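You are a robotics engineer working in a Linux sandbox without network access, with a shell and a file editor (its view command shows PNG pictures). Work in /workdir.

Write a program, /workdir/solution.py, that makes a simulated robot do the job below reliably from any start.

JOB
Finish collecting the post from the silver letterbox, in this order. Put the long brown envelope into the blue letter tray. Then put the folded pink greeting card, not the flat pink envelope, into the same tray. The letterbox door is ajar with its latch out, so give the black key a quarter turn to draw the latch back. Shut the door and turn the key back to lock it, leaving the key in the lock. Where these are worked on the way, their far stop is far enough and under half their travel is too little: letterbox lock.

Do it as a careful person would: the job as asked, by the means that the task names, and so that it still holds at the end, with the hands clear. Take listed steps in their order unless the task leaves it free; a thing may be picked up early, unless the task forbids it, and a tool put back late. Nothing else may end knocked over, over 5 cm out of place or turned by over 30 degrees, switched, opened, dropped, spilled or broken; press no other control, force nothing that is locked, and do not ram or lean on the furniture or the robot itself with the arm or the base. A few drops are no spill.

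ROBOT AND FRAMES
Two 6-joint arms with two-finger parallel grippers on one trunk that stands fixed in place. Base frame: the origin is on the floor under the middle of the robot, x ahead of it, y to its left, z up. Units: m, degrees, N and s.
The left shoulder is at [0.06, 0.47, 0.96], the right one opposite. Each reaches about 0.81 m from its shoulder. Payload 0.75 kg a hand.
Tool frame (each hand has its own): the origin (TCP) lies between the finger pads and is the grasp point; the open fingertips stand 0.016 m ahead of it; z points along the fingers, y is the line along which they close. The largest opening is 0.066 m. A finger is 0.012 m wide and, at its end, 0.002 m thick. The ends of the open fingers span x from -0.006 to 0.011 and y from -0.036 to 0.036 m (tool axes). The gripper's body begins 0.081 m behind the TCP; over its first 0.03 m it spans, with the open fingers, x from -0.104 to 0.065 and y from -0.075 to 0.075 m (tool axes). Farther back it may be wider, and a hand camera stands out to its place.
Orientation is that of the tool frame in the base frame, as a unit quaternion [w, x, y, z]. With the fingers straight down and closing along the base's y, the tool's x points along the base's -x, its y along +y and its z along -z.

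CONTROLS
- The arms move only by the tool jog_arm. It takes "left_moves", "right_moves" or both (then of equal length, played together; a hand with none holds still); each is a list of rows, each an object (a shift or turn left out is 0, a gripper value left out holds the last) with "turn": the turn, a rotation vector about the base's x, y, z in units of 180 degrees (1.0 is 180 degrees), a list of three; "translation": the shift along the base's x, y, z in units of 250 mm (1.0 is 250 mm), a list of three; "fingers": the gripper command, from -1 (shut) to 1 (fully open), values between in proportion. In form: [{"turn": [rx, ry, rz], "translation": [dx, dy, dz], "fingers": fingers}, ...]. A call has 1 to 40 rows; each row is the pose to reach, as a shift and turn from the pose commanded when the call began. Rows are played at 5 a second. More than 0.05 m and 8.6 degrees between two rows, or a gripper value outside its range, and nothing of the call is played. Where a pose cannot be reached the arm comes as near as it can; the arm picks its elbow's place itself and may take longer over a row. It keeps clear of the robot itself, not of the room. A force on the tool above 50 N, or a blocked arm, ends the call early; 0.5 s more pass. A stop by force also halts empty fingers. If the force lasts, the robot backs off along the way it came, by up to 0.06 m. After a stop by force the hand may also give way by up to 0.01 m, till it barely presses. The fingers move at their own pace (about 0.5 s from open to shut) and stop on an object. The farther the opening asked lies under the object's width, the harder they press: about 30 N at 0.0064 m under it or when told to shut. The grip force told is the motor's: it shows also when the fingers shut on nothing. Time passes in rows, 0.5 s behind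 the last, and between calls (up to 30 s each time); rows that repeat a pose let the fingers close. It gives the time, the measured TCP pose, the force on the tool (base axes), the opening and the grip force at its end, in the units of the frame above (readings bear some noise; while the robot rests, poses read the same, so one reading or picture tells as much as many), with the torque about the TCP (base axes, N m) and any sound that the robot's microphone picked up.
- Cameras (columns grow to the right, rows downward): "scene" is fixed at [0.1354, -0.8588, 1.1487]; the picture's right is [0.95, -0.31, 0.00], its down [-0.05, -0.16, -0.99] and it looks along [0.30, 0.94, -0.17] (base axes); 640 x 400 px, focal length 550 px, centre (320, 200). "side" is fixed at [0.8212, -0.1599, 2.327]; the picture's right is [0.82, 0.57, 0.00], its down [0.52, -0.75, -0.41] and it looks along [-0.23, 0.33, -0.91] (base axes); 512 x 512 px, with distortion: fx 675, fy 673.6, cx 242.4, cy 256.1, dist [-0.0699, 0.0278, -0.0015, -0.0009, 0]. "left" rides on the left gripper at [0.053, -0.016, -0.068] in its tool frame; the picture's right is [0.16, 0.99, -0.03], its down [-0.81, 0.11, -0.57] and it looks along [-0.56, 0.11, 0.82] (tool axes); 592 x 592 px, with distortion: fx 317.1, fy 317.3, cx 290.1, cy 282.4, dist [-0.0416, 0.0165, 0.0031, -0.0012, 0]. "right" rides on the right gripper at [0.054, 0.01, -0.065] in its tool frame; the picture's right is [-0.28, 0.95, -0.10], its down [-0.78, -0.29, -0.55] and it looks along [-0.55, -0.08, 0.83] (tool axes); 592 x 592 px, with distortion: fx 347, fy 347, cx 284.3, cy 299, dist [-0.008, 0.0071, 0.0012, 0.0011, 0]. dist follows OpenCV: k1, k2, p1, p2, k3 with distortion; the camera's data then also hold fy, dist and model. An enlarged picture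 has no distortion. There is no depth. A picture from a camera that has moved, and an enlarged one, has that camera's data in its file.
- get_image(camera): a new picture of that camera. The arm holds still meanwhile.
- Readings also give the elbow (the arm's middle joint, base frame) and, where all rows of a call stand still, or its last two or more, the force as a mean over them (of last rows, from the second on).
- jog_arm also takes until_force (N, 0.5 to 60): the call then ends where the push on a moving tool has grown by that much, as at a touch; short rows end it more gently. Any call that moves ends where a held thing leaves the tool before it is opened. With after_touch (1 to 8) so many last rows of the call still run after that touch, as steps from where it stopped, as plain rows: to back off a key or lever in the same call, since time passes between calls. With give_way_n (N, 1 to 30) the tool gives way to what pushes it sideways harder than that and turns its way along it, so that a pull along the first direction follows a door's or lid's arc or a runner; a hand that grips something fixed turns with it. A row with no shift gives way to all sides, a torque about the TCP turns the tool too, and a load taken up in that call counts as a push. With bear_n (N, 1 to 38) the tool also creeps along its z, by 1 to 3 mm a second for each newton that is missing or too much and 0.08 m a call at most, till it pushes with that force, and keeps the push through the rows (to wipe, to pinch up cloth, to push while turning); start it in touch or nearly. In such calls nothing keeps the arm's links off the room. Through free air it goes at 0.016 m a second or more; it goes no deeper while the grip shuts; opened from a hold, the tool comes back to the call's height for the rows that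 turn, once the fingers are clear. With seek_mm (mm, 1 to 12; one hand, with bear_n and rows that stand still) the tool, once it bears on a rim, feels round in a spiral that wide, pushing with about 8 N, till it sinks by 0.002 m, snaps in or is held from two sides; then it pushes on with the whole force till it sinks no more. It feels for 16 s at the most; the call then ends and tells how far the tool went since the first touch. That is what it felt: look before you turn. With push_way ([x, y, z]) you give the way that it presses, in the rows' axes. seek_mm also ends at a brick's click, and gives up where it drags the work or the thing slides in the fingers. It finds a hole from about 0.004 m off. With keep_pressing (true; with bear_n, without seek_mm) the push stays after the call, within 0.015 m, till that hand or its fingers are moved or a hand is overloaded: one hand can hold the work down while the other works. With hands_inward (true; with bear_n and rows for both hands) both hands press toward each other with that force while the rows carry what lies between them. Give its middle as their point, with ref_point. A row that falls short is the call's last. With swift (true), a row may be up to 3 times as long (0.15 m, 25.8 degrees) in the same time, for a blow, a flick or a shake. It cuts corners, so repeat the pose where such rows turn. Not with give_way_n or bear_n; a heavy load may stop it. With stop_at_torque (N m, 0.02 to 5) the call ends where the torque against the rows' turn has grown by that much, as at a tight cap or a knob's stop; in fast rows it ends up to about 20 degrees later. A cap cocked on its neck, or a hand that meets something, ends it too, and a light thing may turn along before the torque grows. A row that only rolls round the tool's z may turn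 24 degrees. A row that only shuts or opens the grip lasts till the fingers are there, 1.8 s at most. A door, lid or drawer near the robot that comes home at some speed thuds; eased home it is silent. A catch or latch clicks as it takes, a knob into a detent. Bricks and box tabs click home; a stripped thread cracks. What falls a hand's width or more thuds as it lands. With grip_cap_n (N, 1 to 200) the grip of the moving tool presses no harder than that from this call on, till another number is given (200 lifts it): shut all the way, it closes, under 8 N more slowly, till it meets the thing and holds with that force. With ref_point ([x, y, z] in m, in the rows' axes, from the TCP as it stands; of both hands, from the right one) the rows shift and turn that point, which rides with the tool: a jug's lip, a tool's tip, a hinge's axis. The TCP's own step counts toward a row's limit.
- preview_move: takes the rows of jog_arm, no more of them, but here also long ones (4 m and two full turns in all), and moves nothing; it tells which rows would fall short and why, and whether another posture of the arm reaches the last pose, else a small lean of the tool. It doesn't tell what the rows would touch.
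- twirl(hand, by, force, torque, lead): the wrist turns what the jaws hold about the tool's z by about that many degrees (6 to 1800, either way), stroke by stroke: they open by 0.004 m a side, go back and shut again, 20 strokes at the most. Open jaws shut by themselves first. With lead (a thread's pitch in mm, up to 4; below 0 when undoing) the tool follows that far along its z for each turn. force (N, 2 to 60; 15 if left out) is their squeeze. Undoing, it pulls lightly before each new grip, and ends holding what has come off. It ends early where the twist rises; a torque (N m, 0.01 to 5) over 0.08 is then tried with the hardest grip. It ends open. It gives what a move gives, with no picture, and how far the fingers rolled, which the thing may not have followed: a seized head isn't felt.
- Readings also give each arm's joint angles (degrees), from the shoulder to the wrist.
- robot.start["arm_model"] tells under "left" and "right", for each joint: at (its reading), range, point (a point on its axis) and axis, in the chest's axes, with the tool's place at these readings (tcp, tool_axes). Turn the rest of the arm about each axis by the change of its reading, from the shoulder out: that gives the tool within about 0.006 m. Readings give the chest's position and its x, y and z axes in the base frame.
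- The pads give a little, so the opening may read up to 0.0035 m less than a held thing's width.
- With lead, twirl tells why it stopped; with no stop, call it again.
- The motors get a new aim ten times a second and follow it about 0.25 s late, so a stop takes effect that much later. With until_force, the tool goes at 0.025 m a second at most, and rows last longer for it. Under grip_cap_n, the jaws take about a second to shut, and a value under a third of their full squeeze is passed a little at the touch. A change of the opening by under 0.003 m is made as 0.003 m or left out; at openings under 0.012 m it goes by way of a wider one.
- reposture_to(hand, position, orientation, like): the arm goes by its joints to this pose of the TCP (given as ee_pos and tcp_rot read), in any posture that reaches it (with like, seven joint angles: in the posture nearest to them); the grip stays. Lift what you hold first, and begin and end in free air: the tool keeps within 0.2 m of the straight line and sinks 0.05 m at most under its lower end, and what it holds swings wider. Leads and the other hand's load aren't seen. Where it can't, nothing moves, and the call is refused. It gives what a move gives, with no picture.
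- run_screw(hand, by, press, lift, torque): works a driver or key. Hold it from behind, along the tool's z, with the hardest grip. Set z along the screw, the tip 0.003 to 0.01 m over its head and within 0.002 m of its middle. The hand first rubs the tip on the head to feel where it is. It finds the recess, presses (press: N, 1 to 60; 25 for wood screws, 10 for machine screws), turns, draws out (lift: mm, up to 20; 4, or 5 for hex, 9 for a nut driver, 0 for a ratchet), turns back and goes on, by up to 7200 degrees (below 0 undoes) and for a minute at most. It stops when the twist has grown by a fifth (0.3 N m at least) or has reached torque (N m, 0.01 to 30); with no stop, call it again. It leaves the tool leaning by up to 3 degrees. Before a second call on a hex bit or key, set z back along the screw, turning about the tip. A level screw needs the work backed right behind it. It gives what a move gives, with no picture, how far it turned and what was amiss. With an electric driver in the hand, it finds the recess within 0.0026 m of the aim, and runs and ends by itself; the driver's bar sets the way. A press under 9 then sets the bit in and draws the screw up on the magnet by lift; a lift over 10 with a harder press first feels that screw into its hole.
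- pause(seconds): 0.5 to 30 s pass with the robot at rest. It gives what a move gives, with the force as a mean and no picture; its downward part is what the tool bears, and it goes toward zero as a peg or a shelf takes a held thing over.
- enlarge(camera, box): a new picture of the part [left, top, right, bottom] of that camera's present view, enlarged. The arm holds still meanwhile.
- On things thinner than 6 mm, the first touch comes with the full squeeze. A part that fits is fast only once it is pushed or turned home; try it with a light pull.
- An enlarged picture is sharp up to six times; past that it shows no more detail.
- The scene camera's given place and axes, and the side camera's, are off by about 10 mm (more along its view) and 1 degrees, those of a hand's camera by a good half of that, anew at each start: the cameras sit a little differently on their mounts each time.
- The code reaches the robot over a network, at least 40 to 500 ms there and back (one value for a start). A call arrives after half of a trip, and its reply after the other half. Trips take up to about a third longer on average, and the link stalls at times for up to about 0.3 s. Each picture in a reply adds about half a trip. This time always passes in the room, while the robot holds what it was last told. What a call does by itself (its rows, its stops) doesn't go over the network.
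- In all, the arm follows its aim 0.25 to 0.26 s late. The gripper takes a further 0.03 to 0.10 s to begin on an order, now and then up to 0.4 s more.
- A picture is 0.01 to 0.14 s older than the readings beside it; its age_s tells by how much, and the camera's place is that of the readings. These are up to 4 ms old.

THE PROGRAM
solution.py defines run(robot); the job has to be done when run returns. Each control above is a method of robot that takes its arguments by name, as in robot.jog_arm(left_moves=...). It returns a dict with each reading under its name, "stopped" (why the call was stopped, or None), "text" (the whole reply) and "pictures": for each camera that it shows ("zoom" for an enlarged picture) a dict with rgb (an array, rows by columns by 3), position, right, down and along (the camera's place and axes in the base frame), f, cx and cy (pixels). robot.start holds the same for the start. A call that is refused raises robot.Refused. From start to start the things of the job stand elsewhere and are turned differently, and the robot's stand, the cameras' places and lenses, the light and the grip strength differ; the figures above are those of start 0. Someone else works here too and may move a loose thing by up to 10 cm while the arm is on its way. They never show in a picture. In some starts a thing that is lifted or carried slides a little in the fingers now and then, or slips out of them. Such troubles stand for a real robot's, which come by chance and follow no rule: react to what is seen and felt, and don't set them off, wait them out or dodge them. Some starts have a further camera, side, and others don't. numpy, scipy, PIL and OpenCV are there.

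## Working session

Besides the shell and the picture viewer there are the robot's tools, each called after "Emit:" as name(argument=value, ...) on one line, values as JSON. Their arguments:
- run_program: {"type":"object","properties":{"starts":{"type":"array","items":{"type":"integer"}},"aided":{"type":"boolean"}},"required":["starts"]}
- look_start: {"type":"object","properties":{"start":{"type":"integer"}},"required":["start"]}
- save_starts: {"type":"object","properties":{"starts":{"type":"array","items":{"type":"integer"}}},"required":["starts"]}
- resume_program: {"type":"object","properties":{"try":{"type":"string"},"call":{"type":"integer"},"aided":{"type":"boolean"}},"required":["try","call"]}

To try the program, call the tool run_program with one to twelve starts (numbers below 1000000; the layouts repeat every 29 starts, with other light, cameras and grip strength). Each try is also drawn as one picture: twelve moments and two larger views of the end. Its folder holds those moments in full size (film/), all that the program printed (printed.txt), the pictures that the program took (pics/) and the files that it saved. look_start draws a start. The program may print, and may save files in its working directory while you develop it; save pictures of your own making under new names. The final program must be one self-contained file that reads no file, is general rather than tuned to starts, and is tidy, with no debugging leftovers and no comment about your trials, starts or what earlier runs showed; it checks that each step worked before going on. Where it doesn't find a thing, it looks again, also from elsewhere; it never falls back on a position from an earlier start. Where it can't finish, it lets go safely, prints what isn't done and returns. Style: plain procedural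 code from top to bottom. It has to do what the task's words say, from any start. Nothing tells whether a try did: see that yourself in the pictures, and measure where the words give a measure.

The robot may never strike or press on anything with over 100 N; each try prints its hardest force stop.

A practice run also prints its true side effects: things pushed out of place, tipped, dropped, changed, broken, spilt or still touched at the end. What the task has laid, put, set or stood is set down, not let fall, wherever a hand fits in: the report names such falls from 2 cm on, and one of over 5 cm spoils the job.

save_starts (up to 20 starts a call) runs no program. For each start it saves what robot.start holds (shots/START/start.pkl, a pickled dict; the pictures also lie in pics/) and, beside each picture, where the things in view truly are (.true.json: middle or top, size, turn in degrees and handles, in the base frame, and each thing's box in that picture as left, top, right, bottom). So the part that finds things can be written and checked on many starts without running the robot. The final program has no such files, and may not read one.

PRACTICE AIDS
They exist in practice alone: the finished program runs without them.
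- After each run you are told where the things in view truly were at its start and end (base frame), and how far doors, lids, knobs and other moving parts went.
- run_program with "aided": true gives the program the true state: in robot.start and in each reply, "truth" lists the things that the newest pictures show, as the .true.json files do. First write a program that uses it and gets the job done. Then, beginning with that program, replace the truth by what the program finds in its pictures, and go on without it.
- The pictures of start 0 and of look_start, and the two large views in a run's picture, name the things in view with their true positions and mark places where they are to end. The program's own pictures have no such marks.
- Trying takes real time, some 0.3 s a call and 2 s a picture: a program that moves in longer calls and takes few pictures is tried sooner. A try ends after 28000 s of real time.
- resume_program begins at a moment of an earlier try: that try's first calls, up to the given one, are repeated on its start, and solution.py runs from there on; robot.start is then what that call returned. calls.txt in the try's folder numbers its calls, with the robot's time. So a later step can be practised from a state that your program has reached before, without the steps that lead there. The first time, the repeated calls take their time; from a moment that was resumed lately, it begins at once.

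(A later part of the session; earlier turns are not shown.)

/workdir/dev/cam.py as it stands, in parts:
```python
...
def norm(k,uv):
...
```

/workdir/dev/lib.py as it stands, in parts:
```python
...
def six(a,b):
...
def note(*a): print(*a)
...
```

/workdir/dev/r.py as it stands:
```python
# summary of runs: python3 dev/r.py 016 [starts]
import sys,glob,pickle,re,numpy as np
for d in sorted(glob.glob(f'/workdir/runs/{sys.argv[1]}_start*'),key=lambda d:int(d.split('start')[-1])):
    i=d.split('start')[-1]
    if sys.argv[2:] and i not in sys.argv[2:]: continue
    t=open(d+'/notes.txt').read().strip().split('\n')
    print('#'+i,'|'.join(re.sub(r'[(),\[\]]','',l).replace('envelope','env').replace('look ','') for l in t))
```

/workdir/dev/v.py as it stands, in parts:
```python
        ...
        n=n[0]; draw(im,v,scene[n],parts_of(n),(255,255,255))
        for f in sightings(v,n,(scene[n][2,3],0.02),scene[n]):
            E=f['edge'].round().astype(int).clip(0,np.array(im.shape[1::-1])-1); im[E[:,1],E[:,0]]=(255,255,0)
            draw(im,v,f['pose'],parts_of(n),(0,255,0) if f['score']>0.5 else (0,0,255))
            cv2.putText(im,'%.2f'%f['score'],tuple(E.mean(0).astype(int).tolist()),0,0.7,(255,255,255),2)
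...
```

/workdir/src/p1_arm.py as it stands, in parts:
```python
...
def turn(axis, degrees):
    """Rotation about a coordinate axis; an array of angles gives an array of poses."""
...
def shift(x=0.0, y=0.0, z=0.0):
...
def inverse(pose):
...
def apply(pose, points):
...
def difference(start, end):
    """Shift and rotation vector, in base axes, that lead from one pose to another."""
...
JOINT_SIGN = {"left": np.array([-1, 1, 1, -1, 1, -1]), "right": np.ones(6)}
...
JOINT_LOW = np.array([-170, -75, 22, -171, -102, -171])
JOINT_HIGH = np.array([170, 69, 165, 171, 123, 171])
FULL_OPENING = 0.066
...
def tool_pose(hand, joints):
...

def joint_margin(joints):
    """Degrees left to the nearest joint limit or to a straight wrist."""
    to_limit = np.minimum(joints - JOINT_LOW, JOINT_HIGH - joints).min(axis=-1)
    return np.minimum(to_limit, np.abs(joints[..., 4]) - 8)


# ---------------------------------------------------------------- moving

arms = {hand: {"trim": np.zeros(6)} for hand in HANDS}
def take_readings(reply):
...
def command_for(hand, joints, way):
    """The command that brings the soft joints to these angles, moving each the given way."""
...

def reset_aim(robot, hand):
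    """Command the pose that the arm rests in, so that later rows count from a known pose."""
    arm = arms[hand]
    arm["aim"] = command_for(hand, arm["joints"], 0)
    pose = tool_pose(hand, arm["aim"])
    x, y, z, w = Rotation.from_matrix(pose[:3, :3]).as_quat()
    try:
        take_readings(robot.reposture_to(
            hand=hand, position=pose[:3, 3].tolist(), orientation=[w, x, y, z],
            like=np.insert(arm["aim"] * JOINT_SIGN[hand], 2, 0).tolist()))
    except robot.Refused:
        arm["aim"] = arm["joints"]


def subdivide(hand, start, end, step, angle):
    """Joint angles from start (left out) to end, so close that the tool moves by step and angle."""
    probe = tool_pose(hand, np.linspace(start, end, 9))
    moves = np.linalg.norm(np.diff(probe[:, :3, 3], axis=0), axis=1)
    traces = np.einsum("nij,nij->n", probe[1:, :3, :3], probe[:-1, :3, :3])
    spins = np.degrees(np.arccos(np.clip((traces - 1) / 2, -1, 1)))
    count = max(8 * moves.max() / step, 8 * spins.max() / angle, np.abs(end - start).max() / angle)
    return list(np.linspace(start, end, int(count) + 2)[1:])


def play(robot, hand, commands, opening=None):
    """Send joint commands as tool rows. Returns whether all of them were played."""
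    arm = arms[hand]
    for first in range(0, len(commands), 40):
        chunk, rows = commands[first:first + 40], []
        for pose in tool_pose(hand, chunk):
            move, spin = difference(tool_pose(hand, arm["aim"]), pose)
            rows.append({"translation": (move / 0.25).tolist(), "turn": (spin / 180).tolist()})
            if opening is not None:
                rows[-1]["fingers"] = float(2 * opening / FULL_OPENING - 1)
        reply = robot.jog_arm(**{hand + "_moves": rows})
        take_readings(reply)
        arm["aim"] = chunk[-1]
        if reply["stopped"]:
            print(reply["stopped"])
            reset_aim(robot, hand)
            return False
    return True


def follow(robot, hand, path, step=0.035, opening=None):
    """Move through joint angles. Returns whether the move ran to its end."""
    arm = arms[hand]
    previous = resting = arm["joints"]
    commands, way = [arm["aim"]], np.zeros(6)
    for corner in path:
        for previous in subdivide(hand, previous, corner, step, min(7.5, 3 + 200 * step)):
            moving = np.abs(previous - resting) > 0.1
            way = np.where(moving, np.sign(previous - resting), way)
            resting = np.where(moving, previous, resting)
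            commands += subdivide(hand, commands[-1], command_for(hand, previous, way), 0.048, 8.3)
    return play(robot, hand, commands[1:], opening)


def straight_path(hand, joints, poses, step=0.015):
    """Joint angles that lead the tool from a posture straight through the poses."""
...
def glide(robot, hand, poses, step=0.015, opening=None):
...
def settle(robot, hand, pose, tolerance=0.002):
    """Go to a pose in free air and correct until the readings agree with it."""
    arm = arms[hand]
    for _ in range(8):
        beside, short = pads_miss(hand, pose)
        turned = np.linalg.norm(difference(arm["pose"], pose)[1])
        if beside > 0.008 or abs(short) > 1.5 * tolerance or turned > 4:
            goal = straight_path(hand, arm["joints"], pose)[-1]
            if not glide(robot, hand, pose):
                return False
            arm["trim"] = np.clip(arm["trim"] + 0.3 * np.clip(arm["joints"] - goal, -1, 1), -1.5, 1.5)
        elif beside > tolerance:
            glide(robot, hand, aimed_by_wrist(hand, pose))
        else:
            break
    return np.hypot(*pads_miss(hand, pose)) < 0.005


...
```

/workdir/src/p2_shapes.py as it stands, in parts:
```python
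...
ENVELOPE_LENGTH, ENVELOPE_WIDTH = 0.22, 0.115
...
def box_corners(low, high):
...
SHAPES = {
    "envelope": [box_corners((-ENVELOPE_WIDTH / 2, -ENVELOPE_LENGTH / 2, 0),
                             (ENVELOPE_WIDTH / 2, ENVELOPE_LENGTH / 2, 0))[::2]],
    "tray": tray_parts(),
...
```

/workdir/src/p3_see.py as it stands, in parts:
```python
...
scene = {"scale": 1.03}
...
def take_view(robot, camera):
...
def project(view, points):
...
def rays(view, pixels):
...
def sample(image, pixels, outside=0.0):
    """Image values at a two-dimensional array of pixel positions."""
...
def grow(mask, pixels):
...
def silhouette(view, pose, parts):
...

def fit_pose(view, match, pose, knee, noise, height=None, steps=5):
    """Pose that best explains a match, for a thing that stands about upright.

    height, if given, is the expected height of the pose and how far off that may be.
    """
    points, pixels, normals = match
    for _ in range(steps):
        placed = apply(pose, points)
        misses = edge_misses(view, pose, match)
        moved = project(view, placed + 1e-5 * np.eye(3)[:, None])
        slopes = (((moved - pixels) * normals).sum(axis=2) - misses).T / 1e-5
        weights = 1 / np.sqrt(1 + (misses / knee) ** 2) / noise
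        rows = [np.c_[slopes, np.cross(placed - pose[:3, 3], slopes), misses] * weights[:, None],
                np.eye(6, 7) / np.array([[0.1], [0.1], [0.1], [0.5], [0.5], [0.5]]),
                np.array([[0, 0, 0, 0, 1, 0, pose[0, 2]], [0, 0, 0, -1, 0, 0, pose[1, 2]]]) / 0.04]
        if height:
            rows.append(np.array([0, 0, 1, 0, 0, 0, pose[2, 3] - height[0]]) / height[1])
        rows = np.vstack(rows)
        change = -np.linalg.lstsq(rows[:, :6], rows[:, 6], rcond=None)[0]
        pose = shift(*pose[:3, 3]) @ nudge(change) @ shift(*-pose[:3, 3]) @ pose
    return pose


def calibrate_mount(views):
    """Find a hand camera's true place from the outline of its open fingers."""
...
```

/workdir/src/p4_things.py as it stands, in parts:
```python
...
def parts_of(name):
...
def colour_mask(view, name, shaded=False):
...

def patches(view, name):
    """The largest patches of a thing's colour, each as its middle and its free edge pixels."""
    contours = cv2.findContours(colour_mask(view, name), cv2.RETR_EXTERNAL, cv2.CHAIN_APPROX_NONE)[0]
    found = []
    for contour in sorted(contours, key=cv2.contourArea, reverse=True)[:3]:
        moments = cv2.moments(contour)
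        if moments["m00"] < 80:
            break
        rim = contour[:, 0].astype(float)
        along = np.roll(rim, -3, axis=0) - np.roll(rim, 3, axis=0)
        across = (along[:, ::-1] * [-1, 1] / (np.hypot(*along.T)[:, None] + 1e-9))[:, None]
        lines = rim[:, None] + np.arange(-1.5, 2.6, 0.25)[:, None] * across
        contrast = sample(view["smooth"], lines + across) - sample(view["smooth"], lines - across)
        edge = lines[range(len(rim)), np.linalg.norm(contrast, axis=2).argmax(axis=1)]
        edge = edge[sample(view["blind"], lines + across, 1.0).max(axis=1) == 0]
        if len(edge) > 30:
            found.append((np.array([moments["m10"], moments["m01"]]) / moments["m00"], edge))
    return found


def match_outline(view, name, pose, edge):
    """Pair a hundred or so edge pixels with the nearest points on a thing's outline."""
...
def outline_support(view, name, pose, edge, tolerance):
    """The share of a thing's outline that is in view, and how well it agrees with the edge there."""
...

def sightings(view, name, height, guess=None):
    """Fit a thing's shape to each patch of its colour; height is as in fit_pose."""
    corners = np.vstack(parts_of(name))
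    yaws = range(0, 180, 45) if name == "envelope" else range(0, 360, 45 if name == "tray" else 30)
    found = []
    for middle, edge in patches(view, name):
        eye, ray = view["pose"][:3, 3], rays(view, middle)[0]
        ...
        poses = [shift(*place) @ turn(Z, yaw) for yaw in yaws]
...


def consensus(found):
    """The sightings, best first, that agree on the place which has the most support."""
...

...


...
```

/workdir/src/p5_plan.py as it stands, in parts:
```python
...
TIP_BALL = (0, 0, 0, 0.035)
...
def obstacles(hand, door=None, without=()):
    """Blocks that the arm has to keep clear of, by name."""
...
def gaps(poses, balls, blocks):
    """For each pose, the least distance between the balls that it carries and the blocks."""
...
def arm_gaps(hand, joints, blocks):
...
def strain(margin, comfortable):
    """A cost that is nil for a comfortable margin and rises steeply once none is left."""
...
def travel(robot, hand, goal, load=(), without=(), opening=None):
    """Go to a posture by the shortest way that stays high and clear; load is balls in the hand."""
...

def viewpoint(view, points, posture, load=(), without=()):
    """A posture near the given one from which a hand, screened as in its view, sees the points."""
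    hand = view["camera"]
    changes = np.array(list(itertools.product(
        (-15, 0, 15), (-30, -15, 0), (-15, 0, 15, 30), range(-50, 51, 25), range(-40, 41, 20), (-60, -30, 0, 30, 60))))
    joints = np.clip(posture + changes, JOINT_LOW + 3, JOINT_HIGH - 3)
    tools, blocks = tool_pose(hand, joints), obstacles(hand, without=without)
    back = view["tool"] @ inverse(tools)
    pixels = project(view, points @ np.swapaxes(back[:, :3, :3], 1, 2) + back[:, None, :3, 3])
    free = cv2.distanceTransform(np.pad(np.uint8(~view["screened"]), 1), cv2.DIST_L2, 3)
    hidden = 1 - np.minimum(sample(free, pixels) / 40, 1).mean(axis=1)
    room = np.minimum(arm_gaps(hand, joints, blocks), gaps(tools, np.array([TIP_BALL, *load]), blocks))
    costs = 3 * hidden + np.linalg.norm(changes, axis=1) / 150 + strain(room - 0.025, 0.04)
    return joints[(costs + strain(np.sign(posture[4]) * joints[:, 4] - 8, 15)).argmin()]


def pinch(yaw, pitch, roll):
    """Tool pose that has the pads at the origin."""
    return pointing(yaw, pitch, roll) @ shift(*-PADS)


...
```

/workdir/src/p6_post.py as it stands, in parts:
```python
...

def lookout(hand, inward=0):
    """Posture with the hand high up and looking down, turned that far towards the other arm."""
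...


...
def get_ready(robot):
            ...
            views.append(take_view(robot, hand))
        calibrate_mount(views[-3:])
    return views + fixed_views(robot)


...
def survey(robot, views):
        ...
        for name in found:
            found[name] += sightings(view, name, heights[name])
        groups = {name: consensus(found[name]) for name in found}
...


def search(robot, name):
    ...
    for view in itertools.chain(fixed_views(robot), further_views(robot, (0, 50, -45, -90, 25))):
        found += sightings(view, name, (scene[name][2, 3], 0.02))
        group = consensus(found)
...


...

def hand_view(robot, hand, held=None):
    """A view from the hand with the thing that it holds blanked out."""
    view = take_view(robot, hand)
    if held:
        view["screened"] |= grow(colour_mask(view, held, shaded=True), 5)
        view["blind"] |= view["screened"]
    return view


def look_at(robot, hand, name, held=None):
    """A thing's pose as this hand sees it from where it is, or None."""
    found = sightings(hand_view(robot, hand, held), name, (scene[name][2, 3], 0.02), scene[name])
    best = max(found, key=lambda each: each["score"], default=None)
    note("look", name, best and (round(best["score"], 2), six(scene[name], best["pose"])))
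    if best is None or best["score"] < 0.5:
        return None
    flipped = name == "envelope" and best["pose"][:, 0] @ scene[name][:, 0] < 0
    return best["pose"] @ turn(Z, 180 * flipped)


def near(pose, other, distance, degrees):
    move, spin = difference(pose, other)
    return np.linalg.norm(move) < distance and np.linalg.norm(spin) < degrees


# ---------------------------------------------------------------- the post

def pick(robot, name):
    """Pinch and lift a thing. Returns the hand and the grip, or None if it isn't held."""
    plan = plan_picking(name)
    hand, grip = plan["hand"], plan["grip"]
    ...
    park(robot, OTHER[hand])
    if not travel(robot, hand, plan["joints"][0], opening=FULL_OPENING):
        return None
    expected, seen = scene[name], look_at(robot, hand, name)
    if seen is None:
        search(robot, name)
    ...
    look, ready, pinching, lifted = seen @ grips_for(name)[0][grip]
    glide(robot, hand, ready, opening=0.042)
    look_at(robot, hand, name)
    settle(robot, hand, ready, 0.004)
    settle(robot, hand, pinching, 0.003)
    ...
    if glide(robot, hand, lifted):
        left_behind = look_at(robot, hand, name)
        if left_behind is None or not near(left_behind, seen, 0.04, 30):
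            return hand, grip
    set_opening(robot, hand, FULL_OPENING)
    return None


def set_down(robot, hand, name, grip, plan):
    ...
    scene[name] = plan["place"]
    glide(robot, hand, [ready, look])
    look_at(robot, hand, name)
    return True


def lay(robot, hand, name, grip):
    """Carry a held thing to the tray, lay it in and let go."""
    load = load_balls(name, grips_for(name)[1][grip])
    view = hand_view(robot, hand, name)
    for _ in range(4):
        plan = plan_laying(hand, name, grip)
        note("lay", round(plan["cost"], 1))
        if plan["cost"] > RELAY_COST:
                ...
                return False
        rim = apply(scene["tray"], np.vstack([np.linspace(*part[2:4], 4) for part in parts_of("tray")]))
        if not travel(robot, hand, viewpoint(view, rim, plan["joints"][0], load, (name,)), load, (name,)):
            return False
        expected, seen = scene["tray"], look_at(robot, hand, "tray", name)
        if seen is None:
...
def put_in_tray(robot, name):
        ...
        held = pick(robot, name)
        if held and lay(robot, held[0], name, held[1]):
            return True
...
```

View /workdir/tmp/m.png

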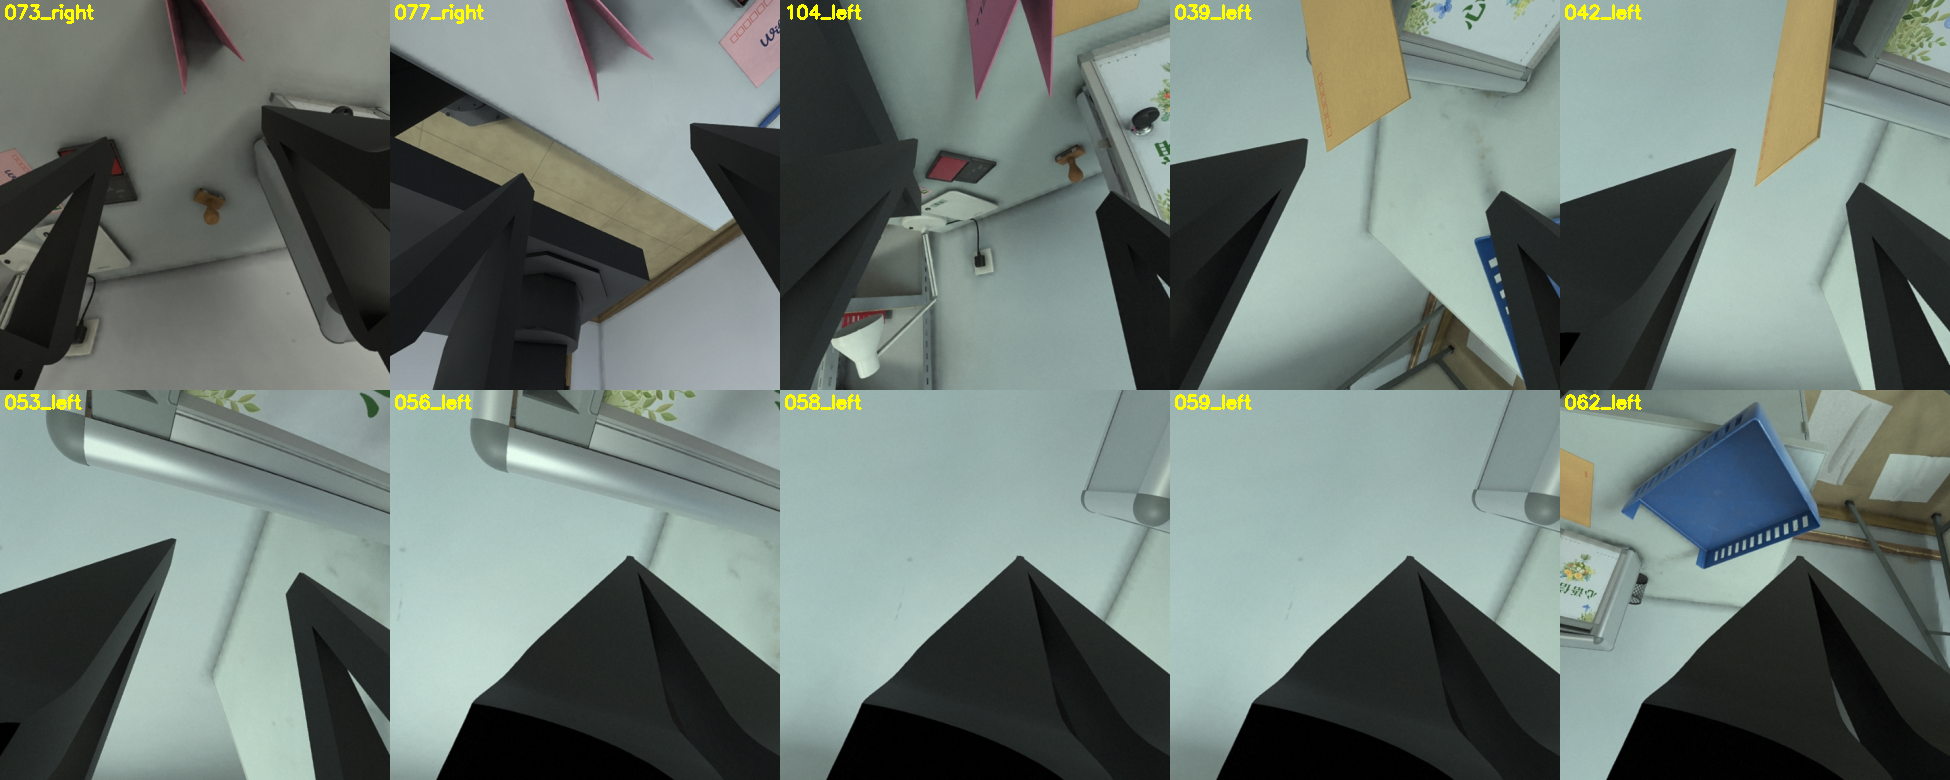

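```bash
cd /workdir && python3 - <<'E'
p='src/p1_arm.py'; s=open(p).read()
a=s.index('def joint_margin'); b=s.index('# ---------------------------------------------------------------- moving')
s=s[:a]+s[b:]
a=s.index('def reset_aim'); b=s.index('def subdivide')
s=s[:a]+'''def reposture(robot, hand, command):
    """Go to a command by the joints. Returns whether the arm did."""
    pose = tool_pose(hand, command)
    x, y, z, w = Rotation.from_matrix(pose[:3, :3]).as_quat()
    try:
        reply = robot.reposture_to(hand=hand, position=pose[:3, 3].tolist(), orientation=[w, x, y, z],
                                   like=np.insert(command * JOINT_SIGN[hand], 2, 0).tolist())
    except robot.Refused:
        return False
    take_readings(reply)
    arms[hand]["aim"] = arms[hand]["joints"] if reply["stopped"] else command
    return not reply["stopped"]


def reset_aim(robot, hand):
    """Command the pose that the arm rests in, so that later rows count from a known pose."""
    arms[hand]["aim"] = arms[hand]["joints"]
    reposture(robot, hand, command_for(hand, arms[hand]["joints"], 0))


'''+s[b:]
s=s.replace('''        if reply["stopped"]:
            print(reply["stopped"])
''','''        if reply["stopped"] or np.abs(arm["joints"] - arm["aim"]).max() > 12:
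            note("ASTRAY", arm["joints"], arm["aim"])
''')
s=s.replace('''    return play(robot, hand, commands[1:], opening)
''','''    commands = np.array(commands)
    if commands[0, 4] * commands[-1, 4] > 0:
        return play(robot, hand, commands[1:], opening)
    # Rows can't lead the wrist through its straight posture.
    first, last = np.flatnonzero(np.abs(commands[:, 4]) < 25)[[0, -1]]
    return (play(robot, hand, commands[1:first + 1], opening) and reposture(robot, hand, commands[last])
            and play(robot, hand, commands[last:], opening))
''')
s=s.replace('''        turned = np.linalg.norm(difference(arm["pose"], pose)[1])
''','''        turned = np.linalg.norm(difference(arm["pose"], pose)[1])
        note("~%.0f/%.0f" % (beside * 1000, short * 1000))
''')
open(p,'w').write(s)

p='src/p3_see.py'; s=open(p).read()
s=s.replace("knee, noise, height=None, steps=5):","knee, noise, prior=None, steps=5):")
s=s.replace("    height, if given, is the expected height of the pose and how far off that may be.","    prior, if given, is the expected place and how far off its coordinates may be.")
s=s.replace('''        if height:
            rows.append(np.array([0, 0, 1, 0, 0, 0, pose[2, 3] - height[0]]) / height[1])
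''','''        if prior:
            rows.append(np.c_[np.eye(3, 6), pose[:3, 3] - prior[0]] / np.reshape(prior[1], (-1, 1)))
''')
open(p,'w').write(s)

p='src/p4_things.py'; s=open(p).read()
s=s.replace('''def patches(view, name):
    """The largest patches of a thing's colour, each as its middle and its free edge pixels."""
    contours = cv2.findContours(colour_mask(view, name), cv2''','''def patches(view, mask):
    """The largest patches of a mask, each as its middle and its free edge pixels."""
    contours = cv2.findContours(mask, cv2''')
a=s.index('def sightings'); b=s.index('def consensus')
s=s[:a]+'''def fit_shape(view, name, edge, poses, prior, coarse):
    """Fit a thing's shape to edge pixels from several poses and return the best as a sighting."""
    size = np.ptp(edge, axis=0).max()
    fine = 1 + size / 300
    for knees, keep in ((coarse, 4), ((0.04, 0.03, 0.02, 0.01, 0, 0), 1)):
        for knee in np.maximum(np.array(knees) * size, 0.7 * fine):
            poses = [fit_pose(view, match_outline(view, name, pose, edge), pose, knee, 3 * knee, prior, 2)
                     for pose in poses]
        found = []
        for pose in poses:
            seen, agreement = outline_support(view, name, pose, edge, max(knee / 2, 2 * fine))
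            agreement -= 0.01 * np.sum(((pose[:3, 3] - prior[0]) / prior[1]) ** 2)
            found.append({"view": view, "name": name, "edge": edge, "pose": pose,
                          "agreement": agreement, "score": agreement * seen**0.3})
        found.sort(key=lambda each: -each["score"])
        poses = [each["pose"] for each in found[:keep]]
    return found[0]


def sightings(view, name, height, doubt, shaded=False):
    """Fit a thing's shape to each patch of its colour; it stands at height, give or take doubt."""
    middle_height = np.vstack(parts_of(name))[:, 2].mean()
    yaws = range(0, 180, 45) if name == "envelope" else range(0, 360, 45 if name == "tray" else 30)
    found = []
    for middle, edge in patches(view, colour_mask(view, name, shaded)):
        eye, ray = view["pose"][:3, 3], rays(view, middle)[0]
        depth = (height + middle_height - eye[2]) / min(ray[2], -1e-3)
        place = eye + ray * np.clip(depth, 0.08, 1.7) - [0, 0, middle_height]
        found.append(fit_shape(view, name, edge, [shift(*place) @ turn(Z, yaw) for yaw in yaws],
                               ([*place[:2], height], [1, 1, doubt]), (0.2, 0.1, 0.06)))
    return found


def track(view, name, pose):
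    """The sighting of a thing close to where it is expected, or None."""
    mask = colour_mask(view, name, shaded=True)
    labels = cv2.connectedComponents(mask)[1]
    mask = mask * np.isin(labels, labels[grow(silhouette(view, pose, parts_of(name)), 10)])
    edges = [edge for _, edge in patches(view, mask)]
    if not edges:
        return None
    seeds = [shift(*offset) @ pose for offset in 0.02 * np.vstack([np.zeros(3), np.eye(3), -np.eye(3)])]
    return fit_shape(view, name, np.vstack(edges), seeds, (pose[:3, 3], 0.025), (0.08, 0.06))


'''+s[b:]
open(p,'w').write(s)

p='src/p5_plan.py'; s=open(p).read()
a=s.index('def viewpoint'); b=s.index('def pinch(')
s=s[:a]+'''def viewpoint(view, points, posture, load=(), without=()):
    """A posture near the given one from which a hand, screened as in its view, sees the points."""
    hand = view["camera"]
    blocks = obstacles(hand, without=without)
    free = cv2.distanceTransform(np.pad(np.uint8(~view["screened"]), 1), cv2.DIST_L2, 3)
    best, chance = posture, np.random.default_rng(0)
    for spread in (30, 30, 20, 10, 5):
        joints = np.clip([best, *chance.normal(best, spread, (800, 6))], JOINT_LOW + 5, JOINT_HIGH - 5)
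        tools = tool_pose(hand, joints)
        back = view["tool"] @ inverse(tools)
        pixels = project(view, points @ np.swapaxes(back[:, :3, :3], 1, 2) + back[:, None, :3, 3])
        room = np.minimum(arm_gaps(hand, joints, blocks), gaps(tools, np.array([TIP_BALL, *load]), blocks))
        costs = np.linalg.norm(joints - posture, axis=1) / 200 - 3 * np.minimum(sample(free, pixels) / 35, 1).mean(axis=1)
        costs += strain(room - 0.02, 0.04) + strain(np.sign(posture[4]) * joints[:, 4] - 12, 15)
        best = joints[costs.argmin()]
    return best


'''+s[b:]
open(p,'w').write(s)

p='src/p6_post.py'; s=open(p).read()
s=s.replace("sightings(view, name, heights[name])","sightings(view, name, *heights[name])").replace("sightings(view, name, (scene[name][2, 3], 0.02))","sightings(view, name, scene[name][2, 3], 0.02)")
s=s.replace('''        calibrate_mount(views[-3:])
''','''        calibrate_mount(views[-3:])
        open_views[hand] = views[-3:]
''')
s=s.replace('''def lookout(''','''open_views = {}  # each hand's views with its fingers wide open


def lookout(''',1)
a=s.index('def hand_view'); b=s.index('def near(')
s=s[:a]+'''def hand_view(robot, hand, held=None):
    """A view from the hand with the thing that it holds blanked out."""
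    view = take_view(robot, hand)
    if held:
        view["held"] = colour_mask(view, held, shaded=True)
        view["screened"] |= grow(view["held"], 5)
        view["blind"] |= view["screened"]
    return view


def look_at(view, name):
    """A thing's pose in a hand's view, be it where it was expected or not; None if it isn't seen."""
    best = track(view, name, scene[name])
    note("track", name, best and (round(best["agreement"], 2), round(best["score"], 2), six(scene[name], best["pose"])))
    if best is None or best["agreement"] < 0.7:
        found = sightings(view, name, scene[name][2, 3], 0.02, shaded=True) + [best] * bool(best)
        best = max(found, key=lambda each: each["score"], default=None)
        note("look", name, best and (round(best["score"], 2), six(scene[name], best["pose"])))
        if best is None or best["score"] < 0.55:
            return None
    return best["pose"]


def landmarks(name):
    """Points along a thing's edges."""
    return apply(scene[name], np.vstack([np.linspace(part, np.roll(part, 1, axis=0), 3, endpoint=False).reshape(-1, 3)
                                         for part in parts_of(name)]))


'''+s[b:]
s=s.replace('''    if not travel(robot, hand, plan["joints"][0], opening=FULL_OPENING):
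        return None
    expected, seen = scene[name], look_at(robot, hand, name)
''','''    if not travel(robot, hand, viewpoint(open_views[hand][0], landmarks(name), plan["joints"][0]), opening=FULL_OPENING):
        return None
    expected, seen = scene[name], look_at(hand_view(robot, hand), name)
''')
s=s.replace('''    glide(robot, hand, ready, opening=0.042)
    look_at(robot, hand, name)
''','''    follow(robot, hand, straight_path(hand, plan["joints"][0], look)[-1:])
    look_at(hand_view(robot, hand), name)
    glide(robot, hand, ready, opening=0.042)
    look_at(hand_view(robot, hand), name)
''')
s=s.replace('''        left_behind = look_at(robot, hand, name)
        if left_behind is None or not near(left_behind, seen, 0.04, 30):
            return hand, grip
''','''        view = hand_view(robot, hand, name)
        if holds(view):
            return hand, grip, view
''')
s=s.replace('''def pick(robot''','''def holds(view):
    """Whether the colour of the thing that the hand should hold shows at its fingertips."""
    tips = grow(silhouette(view, view["tool"], [box_corners((-0.004, -0.004, 0.01), (0.012, 0.004, 0.026))]), 12)
    note("holds", int(view["held"][tips].sum()))
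    return view["held"][tips].sum() > 40


def pick(robot''')
s=s.replace('''    glide(robot, hand, [ready, look])
    look_at(robot, hand, name)
''','''    glide(robot, hand, [ready, look])
''')
s=s.replace('''def lay(robot, hand, name, grip):''','''def lay(robot, name, hand, grip, view):''').replace('''    view = hand_view(robot, hand, name)
    for _ in range(4):''','''    for _ in range(4):''').replace("lay(robot, held[0], name, held[1])","lay(robot, name, *held)")
s=s.replace('''        rim = apply(scene["tray"], np.vstack([np.linspace(*part[2:4], 4) for part in parts_of("tray")]))
''','').replace("viewpoint(view, rim,",'viewpoint(view, landmarks("tray"),')
s=s.replace('look_at(robot, hand, "tray", name)','look_at(hand_view(robot, hand, name), "tray")')
open(p,'w').write(s)
p='src/p2_shapes.py'; s=open(p).read()
s=s.replace('''[box_corners((-ENVELOPE_WIDTH / 2, -ENVELOPE_LENGTH / 2, 0),
                             (ENVELOPE_WIDTH / 2, ENVELOPE_LENGTH / 2, 0))[::2]],''','''[np.array([(-1, -1, 0), (1, -1, 0), (1, 1, 0), (-1, 1, 0)]) * [ENVELOPE_WIDTH, ENVELOPE_LENGTH, 0] / 2],''')
open(p,'w').write(s)
E
sed -i "s/for f in sightings(v,n,(scene\[n\]\[2,3\],0.02),scene\[n\]):/for f in filter(None,[track(v,n,scene[n])]):/; s/f\['score'\]/f['agreement']/g" dev/v.py; sed -i "s/.replace('look ','')/.replace('track ','')/" dev/r.py; sh dev/b.sh
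```

```text
(no output)
```

Emit:
run_program(starts=[1,2,5,6,8,22,28], aided=true)

```text
start 1: the program ran to its end; ended at 304 s after 176 calls; force stops 0; side effects: none; picture: runs/017_start1/film.png
truly, at the start (base frame, m): brown envelope middle [0.663, -0.139, 1.042], turned -96.0 degrees; in tray middle [0.472, 0.233, 0.773], turned 60.0 degrees; greeting card middle [0.385, -0.301, 0.817], turned -12.0 degrees; letterbox lock middle [0.538, -0.216, 0.887], turned to 0.0 degrees (shut 0.0, open 90.0); letterbox door middle [0.567, -0.153, 0.882], turned to 25.0 degrees (shut 0.0, open 112.0); black key middle [0.528, -0.2, 0.887], turned -31.0 degrees; letterbox middle [0.649, -0.169, 0.891], turned -96.0 degrees
truly, at the end (base frame, m): brown envelope middle [0.524, 0.235, 0.744], turned -25.0 degrees; in tray middle [0.464, 0.226, 0.773], turned 61.0 degrees; greeting card middle [0.513, 0.153, 0.773], turned -125.0 degrees; letterbox lock middle [0.538, -0.216, 0.887], turned to 0.0 degrees (shut 0.0, open 90.0); letterbox door middle [0.567, -0.153, 0.882], turned to 25.0 degrees (shut 0.0, open 112.0)
truly, parts that move: letterbox lock turns from 0 (shut) to 90 (open) degrees: 0 at the start, 0 to 0 on the way, 0 at the end; letterbox door turns from 0 (shut) to 112 (open) degrees: 25 at the start, 25 to 25 on the way, 25 at the end; letter scale tare button slides from 0 (shut) to 2 (open) mm: -0 at the start, -0 to -0 on the way, -0 at the end
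Not done card

start 2: the program ran to its end; ended at 122 s after 60 calls; force stops 0; side effects: none; picture: runs/017_start2/film.png
truly, at the start (base frame, m): brown envelope middle [0.435, 0.487, 0.975], turned -48.0 degrees; in tray middle [0.148, 0.662, 0.725], turned 143.0 degrees; greeting card middle [0.309, 0.054, 0.765], turned -91.0 degrees; letterbox lock middle [0.408, 0.354, 0.831], turned to 0.0 degrees (shut 0.0, open 90.0); letterbox door middle [0.383, 0.413, 0.826], turned to 25.0 degrees (shut 0.0, open 112.0); letterbox middle [0.446, 0.459, 0.834], turned -48.0 degrees; black key middle [0.391, 0.357, 0.831], turned 17.0 degrees
truly, at the end (base frame, m): brown envelope middle [0.195, 0.714, 0.698], turned -40.0 degrees; in tray middle [0.149, 0.661, 0.725], turned 143.0 degrees; greeting card middle [0.202, 0.683, 0.725], turned 20.0 degrees; letterbox lock middle [0.408, 0.354, 0.831], turned to 0.0 degrees (shut 0.0, open 90.0); letterbox door middle [0.383, 0.413, 0.826], turned to 25.0 degrees (shut 0.0, open 112.0); letterbox middle [0.446, 0.459, 0.834], turned -48.0 degrees; black key middle [0.391, 0.357, 0.831], turned 17.0 degrees
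truly, parts that move: letterbox lock turns from 0 (shut) to 90 (open) degrees: 0 at the start, 0 to 0 on the way, 0 at the end; letterbox door turns from 0 (shut) to 112 (open) degrees: 25 at the start, 25 to 25 on the way, 25 at the end

start 5: the program ran to its end; ended at 175 s after 89 calls; force stops 0; side effects: none; picture: runs/017_start5/film.png
truly, at the start (base frame, m): brown envelope middle [0.66, 0.051, 0.965], turned -87.0 degrees; in tray middle [0.394, 0.347, 0.715], turned -154.0 degrees; greeting card middle [0.488, -0.205, 0.755], turned 130.0 degrees; letterbox lock middle [0.556, -0.035, 0.821], turned to 0.0 degrees (shut 0.0, open 90.0); letterbox door middle [0.574, 0.027, 0.816], turned to 25.0 degrees (shut 0.0, open 112.0); black key middle [0.545, -0.023, 0.821], turned -22.0 degrees
truly, at the end (base frame, m): brown envelope middle [0.413, 0.333, 0.688], turned -81.0 degrees; in tray middle [0.394, 0.347, 0.715], turned -154.0 degrees; greeting card middle [0.421, 0.264, 0.715], turned -156.0 degrees; letterbox lock middle [0.556, -0.035, 0.821], turned to 0.0 degrees (shut 0.0, open 90.0); letterbox door middle [0.574, 0.027, 0.816], turned to 25.0 degrees (shut 0.0, open 112.0)
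truly, parts that move: letterbox lock turns from 0 (shut) to 90 (open) degrees: 0 at the start, 0 to 0 on the way, 0 at the end; letterbox door turns from 0 (shut) to 112 (open) degrees: 25 at the start, 25 to 25 on the way, 25 at the end

start 6: the program ran to its end; ended at 214 s after 157 calls; force stops 0; side effects: none; picture: runs/017_start6/film.png
truly, at the start (base frame, m): brown envelope middle [0.506, -0.494, 0.988], turned -141.0 degrees; in tray middle [0.652, -0.117, 0.734], turned 48.0 degrees; greeting card middle [0.263, -0.233, 0.775], turned -168.0 degrees; letterbox lock middle [0.372, -0.462, 0.842], turned to 0.0 degrees (shut 0.0, open 90.0); letterbox door middle [0.433, -0.439, 0.837], turned to 25.0 degrees (shut 0.0, open 112.0); black key middle [0.376, -0.445, 0.842], turned -76.0 degrees; letterbox middle [0.477, -0.505, 0.845], turned -141.0 degrees
truly, at the end (base frame, m): brown envelope middle [0.378, -0.372, 0.781], turned -79.0 degrees; in tray middle [0.652, -0.117, 0.734], turned 48.0 degrees; greeting card middle [0.263, -0.233, 0.775], turned -168.0 degrees; letterbox lock middle [0.374, -0.469, 0.842], turned to 0.5 degrees (shut 0.0, open 90.0); letterbox door middle [0.435, -0.443, 0.837], turned to 22.1 degrees (shut 0.0, open 112.0); black key middle [0.377, -0.452, 0.842], turned -72.0 degrees; letterbox middle [0.477, -0.505, 0.845], turned -141.0 degrees
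truly, parts that move: letterbox lock turns from 0 (shut) to 90 (open) degrees: 0 at the start, 0 to 0.5 on the way, 0.5 at the end; letterbox door turns from 0 (shut) to 112 (open) degrees: 25 at the start, 22.1 to 25 on the way, 22.1 at the end
Not done envelope

start 8: the program ran to its end; ended at 302 s after 180 calls; force stops 0; side effects: greeting card was dropped, not set down; greeting card was let fall 86 cm into its place; picture: runs/017_start8/film.png
truly, at the start (base frame, m): brown envelope middle [0.627, 0.026, 0.953], turned -89.0 degrees; in tray middle [0.432, 0.325, 0.71], turned 92.0 degrees; greeting card middle [0.384, -0.348, 0.749], turned -126.0 degrees; letterbox lock middle [0.523, -0.055, 0.813], turned to 0.0 degrees (shut 0.0, open 90.0); letterbox door middle [0.542, 0.005, 0.808], turned to 25.0 degrees (shut 0.0, open 112.0); black key middle [0.512, -0.042, 0.813], turned -24.0 degrees; letterbox middle [0.618, -0.001, 0.816], turned -89.0 degrees
truly, at the end (base frame, m): brown envelope middle [0.478, 0.296, 0.684], turned 4.0 degrees; in tray middle [0.432, 0.325, 0.71], turned 92.0 degrees; greeting card middle [0.336, -0.023, 0.706], turned 131.0 degrees; letterbox lock middle [0.523, -0.055, 0.813], turned to 0.0 degrees (shut 0.0, open 90.0); letterbox door middle [0.542, 0.005, 0.808], turned to 25.0 degrees (shut 0.0, open 112.0)
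truly, parts that move: letterbox lock turns from 0 (shut) to 90 (open) degrees: 0 at the start, 0 to 0 on the way, 0 at the end; letterbox door turns from 0 (shut) to 112 (open) degrees: 25 at the start, 25 to 25 on the way, 25 at the end; cabinet door turns from 0 (shut) to 115 (open) degrees: 0 at the start, 0 to 0 on the way, 0 at the end; letter scale tare button slides from 0 (shut) to 2 (open) mm: -0 at the start, -0 to -0 on the way, -0 at the end
Not done card

start 22: the program ran to its end; ended at 255 s after 173 calls; force stops 0; side effects: none; picture: runs/017_start22/film.png
truly, at the start (base frame, m): brown envelope middle [0.684, -0.396, 1.074], turned -96.0 degrees; in tray middle [0.562, -0.038, 0.799], turned -47.0 degrees; greeting card middle [0.424, -0.786, 0.844], turned -17.0 degrees; letterbox lock middle [0.556, -0.474, 0.916], turned to 0.0 degrees (shut 0.0, open 90.0); letterbox door middle [0.586, -0.41, 0.91], turned to 25.0 degrees (shut 0.0, open 112.0); black key middle [0.546, -0.459, 0.915], turned -31.0 degrees
truly, at the end (base frame, m): brown envelope middle [0.848, -0.474, 0.765], turned -6.0 degrees; in tray middle [0.562, -0.038, 0.799], turned -47.0 degrees; greeting card middle [0.424, -0.786, 0.844], turned -17.0 degrees; letterbox lock middle [0.556, -0.474, 0.916], turned to 0.0 degrees (shut 0.0, open 90.0); letterbox door middle [0.586, -0.41, 0.91], turned to 25.0 degrees (shut 0.0, open 112.0); black key middle [0.546, -0.459, 0.915], turned -31.0 degrees
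truly, parts that move: letterbox lock turns from 0 (shut) to 90 (open) degrees: 0 at the start, 0 to 0 on the way, 0 at the end; letterbox door turns from 0 (shut) to 112 (open) degrees: 25 at the start, 25 to 25 on the way, 25 at the end
Not done envelope

start 28: the program ran to its end; ended at 271 s after 171 calls; force stops 0; side effects: letter was dropped, not set down; brown envelope was let fall 26 cm into its place; picture: runs/017_start28/film.png
truly, at the start (base frame, m): brown envelope middle [0.621, -0.247, 1.051], turned -135.0 degrees; in tray middle [0.657, 0.212, 0.779], turned -4.0 degrees; greeting card middle [0.336, -0.13, 0.823], turned -110.0 degrees; letterbox lock middle [0.474, -0.228, 0.894], turned to 0.0 degrees (shut 0.0, open 90.0); letterbox door middle [0.537, -0.197, 0.889], turned to 25.0 degrees (shut 0.0, open 112.0); black key middle [0.476, -0.209, 0.894], turned -70.0 degrees; letterbox middle [0.59, -0.263, 0.898], turned -135.0 degrees
truly, at the end (base frame, m): brown envelope middle [0.421, -0.091, 0.745], turned 113.0 degrees; in tray middle [0.657, 0.212, 0.779], turned -4.0 degrees; greeting card middle [0.336, -0.13, 0.823], turned -110.0 degrees; letterbox lock middle [0.475, -0.232, 0.894], turned to 0.0 degrees (shut 0.0, open 90.0); letterbox door middle [0.538, -0.199, 0.889], turned to 23.3 degrees (shut 0.0, open 112.0)
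truly, parts that move: letterbox lock turns from 0 (shut) to 90 (open) degrees: 0 at the start, 0 to 0 on the way, 0 at the end; letterbox door turns from 0 (shut) to 112 (open) degrees: 25 at the start, 23.3 to 25 on the way, 23.3 at the end
Not done envelope
```

```bash
cd /workdir && python3 dev/r.py 017
```

```text
#1 12 survey 1.062 0.742|12 pick env left 26 4.7|16 env 0.99 0.99 -3 1 8 -1 0 1|18 env 0.99 0.67 -1 3 1 0 0 0|20 env 0.99 0.67 -3 4 -3 0 0 0|20 ~2/0|20 ~3/45|21 ~2/2|26 holds 2819|26 lay 3.8|28 tray 0.98 0.98 -4 5 -6 0 0 0|30 tray None|30 look tray None|35 pick card right 6 3.1|40 card 0.96 0.96 8 -3 3 -1 -2 0|42 card 0.96 0.82 2 -3 7 0 -1 0|44 card 0.96 0.8 -1 1 5 0 0 1|44 ~2/1|44 ~2/56|45 ~2/0|50 holds 1529|50 lay 295.9|53 ~0/20|54 ~1/4|56 pick card left 7 0.1|59 card 0.94 0.72 -3 2 0 0 0 5|61 card 0.99 0.71 0 0 0 0 0 0|63 card 0.96 0.88 3 3 4 1 -1 -1|63 ~1/1|63 ~1/56|64 ~0/2|69 holds 384|69 lay 0.1|70 REFUSED reposture_to it found no way there; nothing moved|70 pick card left 7 0.1|71 heard: thud|72 card None|72 look card 0.3 -232 89 -5 1 -1 109|95 pick card right 7 3.5|98 card None|98 look card None|121 pick card right 7 3.5|124 card None|124 look card None|147 pick card right 7 3.5|150 card None|150 look card None
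#2 14 survey 0.996 0.698|14 pick env left 19 2.7|16 env 0.99 0.99 6 2 7 -2 0 2|18 env 0.99 0.99 0 0 0 0 0 0|20 env 0.96 0.95 -3 -2 -5 2 0 -7|20 ~1/1|20 ~1/46|21 ~2/0|26 holds 2094|26 lay 2.3|29 tray 0.99 0.84 10 -10 -2 0 -1 1|32 tray 0.94 0.56 -7 -1 -1 0 0 2|37 pick card left 7 1.0|39 card 0.89 0.89 -2 -4 -6 -1 0 1|41 card 0.92 0.92 0 0 0 0 0 0|43 card 0.93 0.9 1 2 2 0 -1 0|43 ~0/1|43 ~0/56|44 ~0/1|49 holds 2202|49 lay 1.0|52 tray 0.66 0.54 -3 -6 -16 0 1 0|52 look tray 0.54 -3 -6 -16 0 1 0|54 tray 0.72 0.45 -10 5 9 0 1 1
#5 12 survey 0.999 0.682|12 pick env left 18 0.6|14 env 0.97 0.96 22 3 33 -5 2 5|14 pick env left 18 0.6|16 env 0.99 0.99 6 0 5 0 0 0|18 env 0.99 0.91 2 3 -3 0 0 0|20 env 0.97 0.94 3 17 -17 1 2 0|20 ~1/-0|20 ~1/45|21 ~2/1|26 holds 1930|26 lay 0.3|29 tray 0.71 0.7 -59 -39 35 0 3 0|29 lay 0.1|32 tray 0.87 0.75 61 -7 -37 1 -3 7|32 lay 0.2|34 tray 0.65 0.56 18 2 -6 1 1 -1|34 look tray 0.56 18 2 -6 1 1 -1|37 tray 0.96 0.58 -32 26 20 -1 0 3|42 pick card right 6 3.0|45 card 0.93 0.93 -16 -9 0 0 3 1|47 card 0.9 0.89 2 -2 -1 -1 -1 -1|49 card 0.94 0.91 9 0 7 -1 -2 0|49 ~1/1|49 ~1/56|50 ~0/0|55 holds 786|55 lay 343.1|58 ~1/20|59 ~1/-0|61 pick card left 30 0.0|64 card 0.93 0.93 14 -41 12 -3 -1 3|64 pick card left 30 0.0|66 card 0.94 0.94 -3 -2 0 0 0 0|68 card 0.9 0.9 -1 0 1 0 0 0|70 card 0.94 0.94 0 8 -2 0 0 1|70 ~1/0|70 ~1/55|71 ~1/2|76 holds 2363|76 lay 0.0|79 tray 0.24 0.23 -29 14 3 -2 0 -3|79 look tray 0.7 -70 21 38 -2 1 -3|79 lay 0.0|81 tray 0.65 0.59 14 22 -12 1 0 2|81 look tray 0.6 14 22 -12 1 0 2|83 tray 0.65 0.43 23 5 -20 0 -1 2|83 look tray 0.43 23 5 -20 0 -1 2
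#6 12 survey 1.0 0.708|12 pick env right 26 3.6|14 env 0.99 0.99 -1 -6 0 2 -1 -2|16 env 0.99 0.68 0 3 -9 1 1 0|18 env 0.9 0.58 -2 1 -9 1 1 3|18 ~2/1|18 ~2/46|19 ~1/1|24 holds 2653|24 lay 2.9|25 REFUSED reposture_to it found no way there; nothing moved|25 pick env right 26 3.6|26 heard: thud thud|27 env None|27 look env 0.35 -314 39 2 -1 1 62|50 pick env right 47 2.5|53 env None|53 look env 0.07 -11 -240 0 0 0 112|76 pick env right 47 2.5|79 env None|79 look env 0.06 -18 -246 0 0 0 118|102 pick env right 47 2.5|105 env None|105 look env 0.07 -20 -245 0 0 0 116|128 pick env right 47 2.5|131 env None|131 look env 0.05 -23 -243 0 0 0 115
#8 12 survey 0.969 0.679|12 pick env left 21 0.5|16 env 0.91 0.91 1 10 16 -2 0 1|18 env 0.96 0.92 0 -2 1 0 0 0|20 env 0.72 0.7 12 -2 0 2 -1 17|20 ~2/1|20 ~2/46|21 ~2/0|26 holds 2854|26 lay 0.4|30 tray 0.96 0.76 -35 8 -30 1 3 -1|30 lay 0.4|32 tray 0.84 0.84 24 -59 23 -1 1 -3|32 lay 0.4|34 tray 0.81 0.81 8 20 3 0 0 1|36 tray 0.94 0.6 -14 33 -18 0 -2 6|41 pick card right 6 3.0|44 card 0.8 0.8 -5 -1 0 -1 2 1|46 card 0.98 0.91 6 -1 4 0 -3 0|48 card 0.97 0.89 7 0 9 0 -3 0|48 ~0/1|48 ~1/56|49 ~1/1|54 holds 1773|54 lay 343.0|57 ~1/19|58 ~0/-1|60 pick card left 6 0.0|63 card 0.97 0.97 17 7 7 2 -1 -3|65 card 0.98 0.88 1 1 -7 0 -1 0|67 card 0.98 0.84 -4 -4 -2 0 -1 1|67 ~1/1|67 ~1/56|68 ~2/1|73 holds 1884|73 lay 0.0|74 REFUSED reposture_to it found no way there; nothing moved|74 pick card left 6 0.0|75 heard: thud thud|76 card 0.01 0.01 -30 3 21 -4 0 -12|76 look card 0.14 -40 0 23 -6 1 21|99 pick card left 6 0.0|102 card 0.03 0.03 -19 -19 12 0 3 32|102 look card 0.14 -39 0 24 -6 1 21|125 pick card left 6 0.0|128 card 0.01 0.01 -30 2 21 -4 0 -11|128 look card 0.14 -39 1 26 -6 1 22|151 pick card left 6 0.0|154 card 0.03 0.03 -20 -16 15 0 3 34|154 look card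 0.14 -40 1 23 -6 1 20
#22 26 survey 1.093 0.763|26 pick env right 24 2.3|29 env 0.99 0.99 1 6 13 0 -2 0|31 env 0.99 0.76 -11 5 3 0 1 0|33 env 0.65 0.46 -1 3 -7 1 2 -6|33 look env 0.46 -1 3 -7 1 2 -6|33 ~2/2|33 ~3/47|34 ~3/1|35 ~1/2|40 holds 2358|40 lay 1.8|41 REFUSED reposture_to it found no way there; nothing moved|41 pick env right 24 2.3|42 heard: thud|43 env None|43 look env 0.03 -112 193 2 -3 0 -164|66 pick env right 24 2.3|69 env None|69 look env 0.03 -113 193 2 -3 0 -168|92 pick env right 24 2.3|95 env None|95 look env 0.03 -109 194 2 -3 0 -169|118 pick env right 24 2.3|121 env None|121 look env 0.04 -160 153 4 1 2 100|144 pick env right 24 2.3|147 env None|147 look env 0.05 -163 152 4 1 2 105
#28 12 survey 1.073 0.747|12 pick env right 32 17.0|14 env 0.99 0.99 -7 3 8 1 0 1|16 env 0.99 0.71 0 0 -1 0 0 0|18 env None|18 look env 0.13 19 -50 -10 -1 -1 159|18 ~1/1|18 ~1/46|19 ~1/1|24 holds 848|24 lay 437.0|26 ~18/3|27 ~1/-0|29 pick env left 22 2.1|32 env 0.99 0.99 2 -4 10 -1 0 -2|34 env 0.99 0.73 5 1 1 0 -1 0|36 env 0.99 0.72 3 5 -4 0 0 0|36 ~3/0|36 ~4/45|37 ~76/-14|38 ~81/-16|39 ~76/-16|40 ~74/-15|41 ~69/-13|42 ~71/-14|43 ~68/-13|49 holds 0|50 pick env left 26 4.7|54 env None|54 look env 0.08 -117 207 4 0 -2 153|79 pick env left 26 4.7|84 env None|84 look env 0.1 -119 218 4 0 -2 150|109 pick env left 26 4.7|114 env None|114 look env 0.07 -117 226 4 0 -1 147|139 pick env left 26 4.7|144 env None|144 look env 0.1 -119 216 4 0 -2 149
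```

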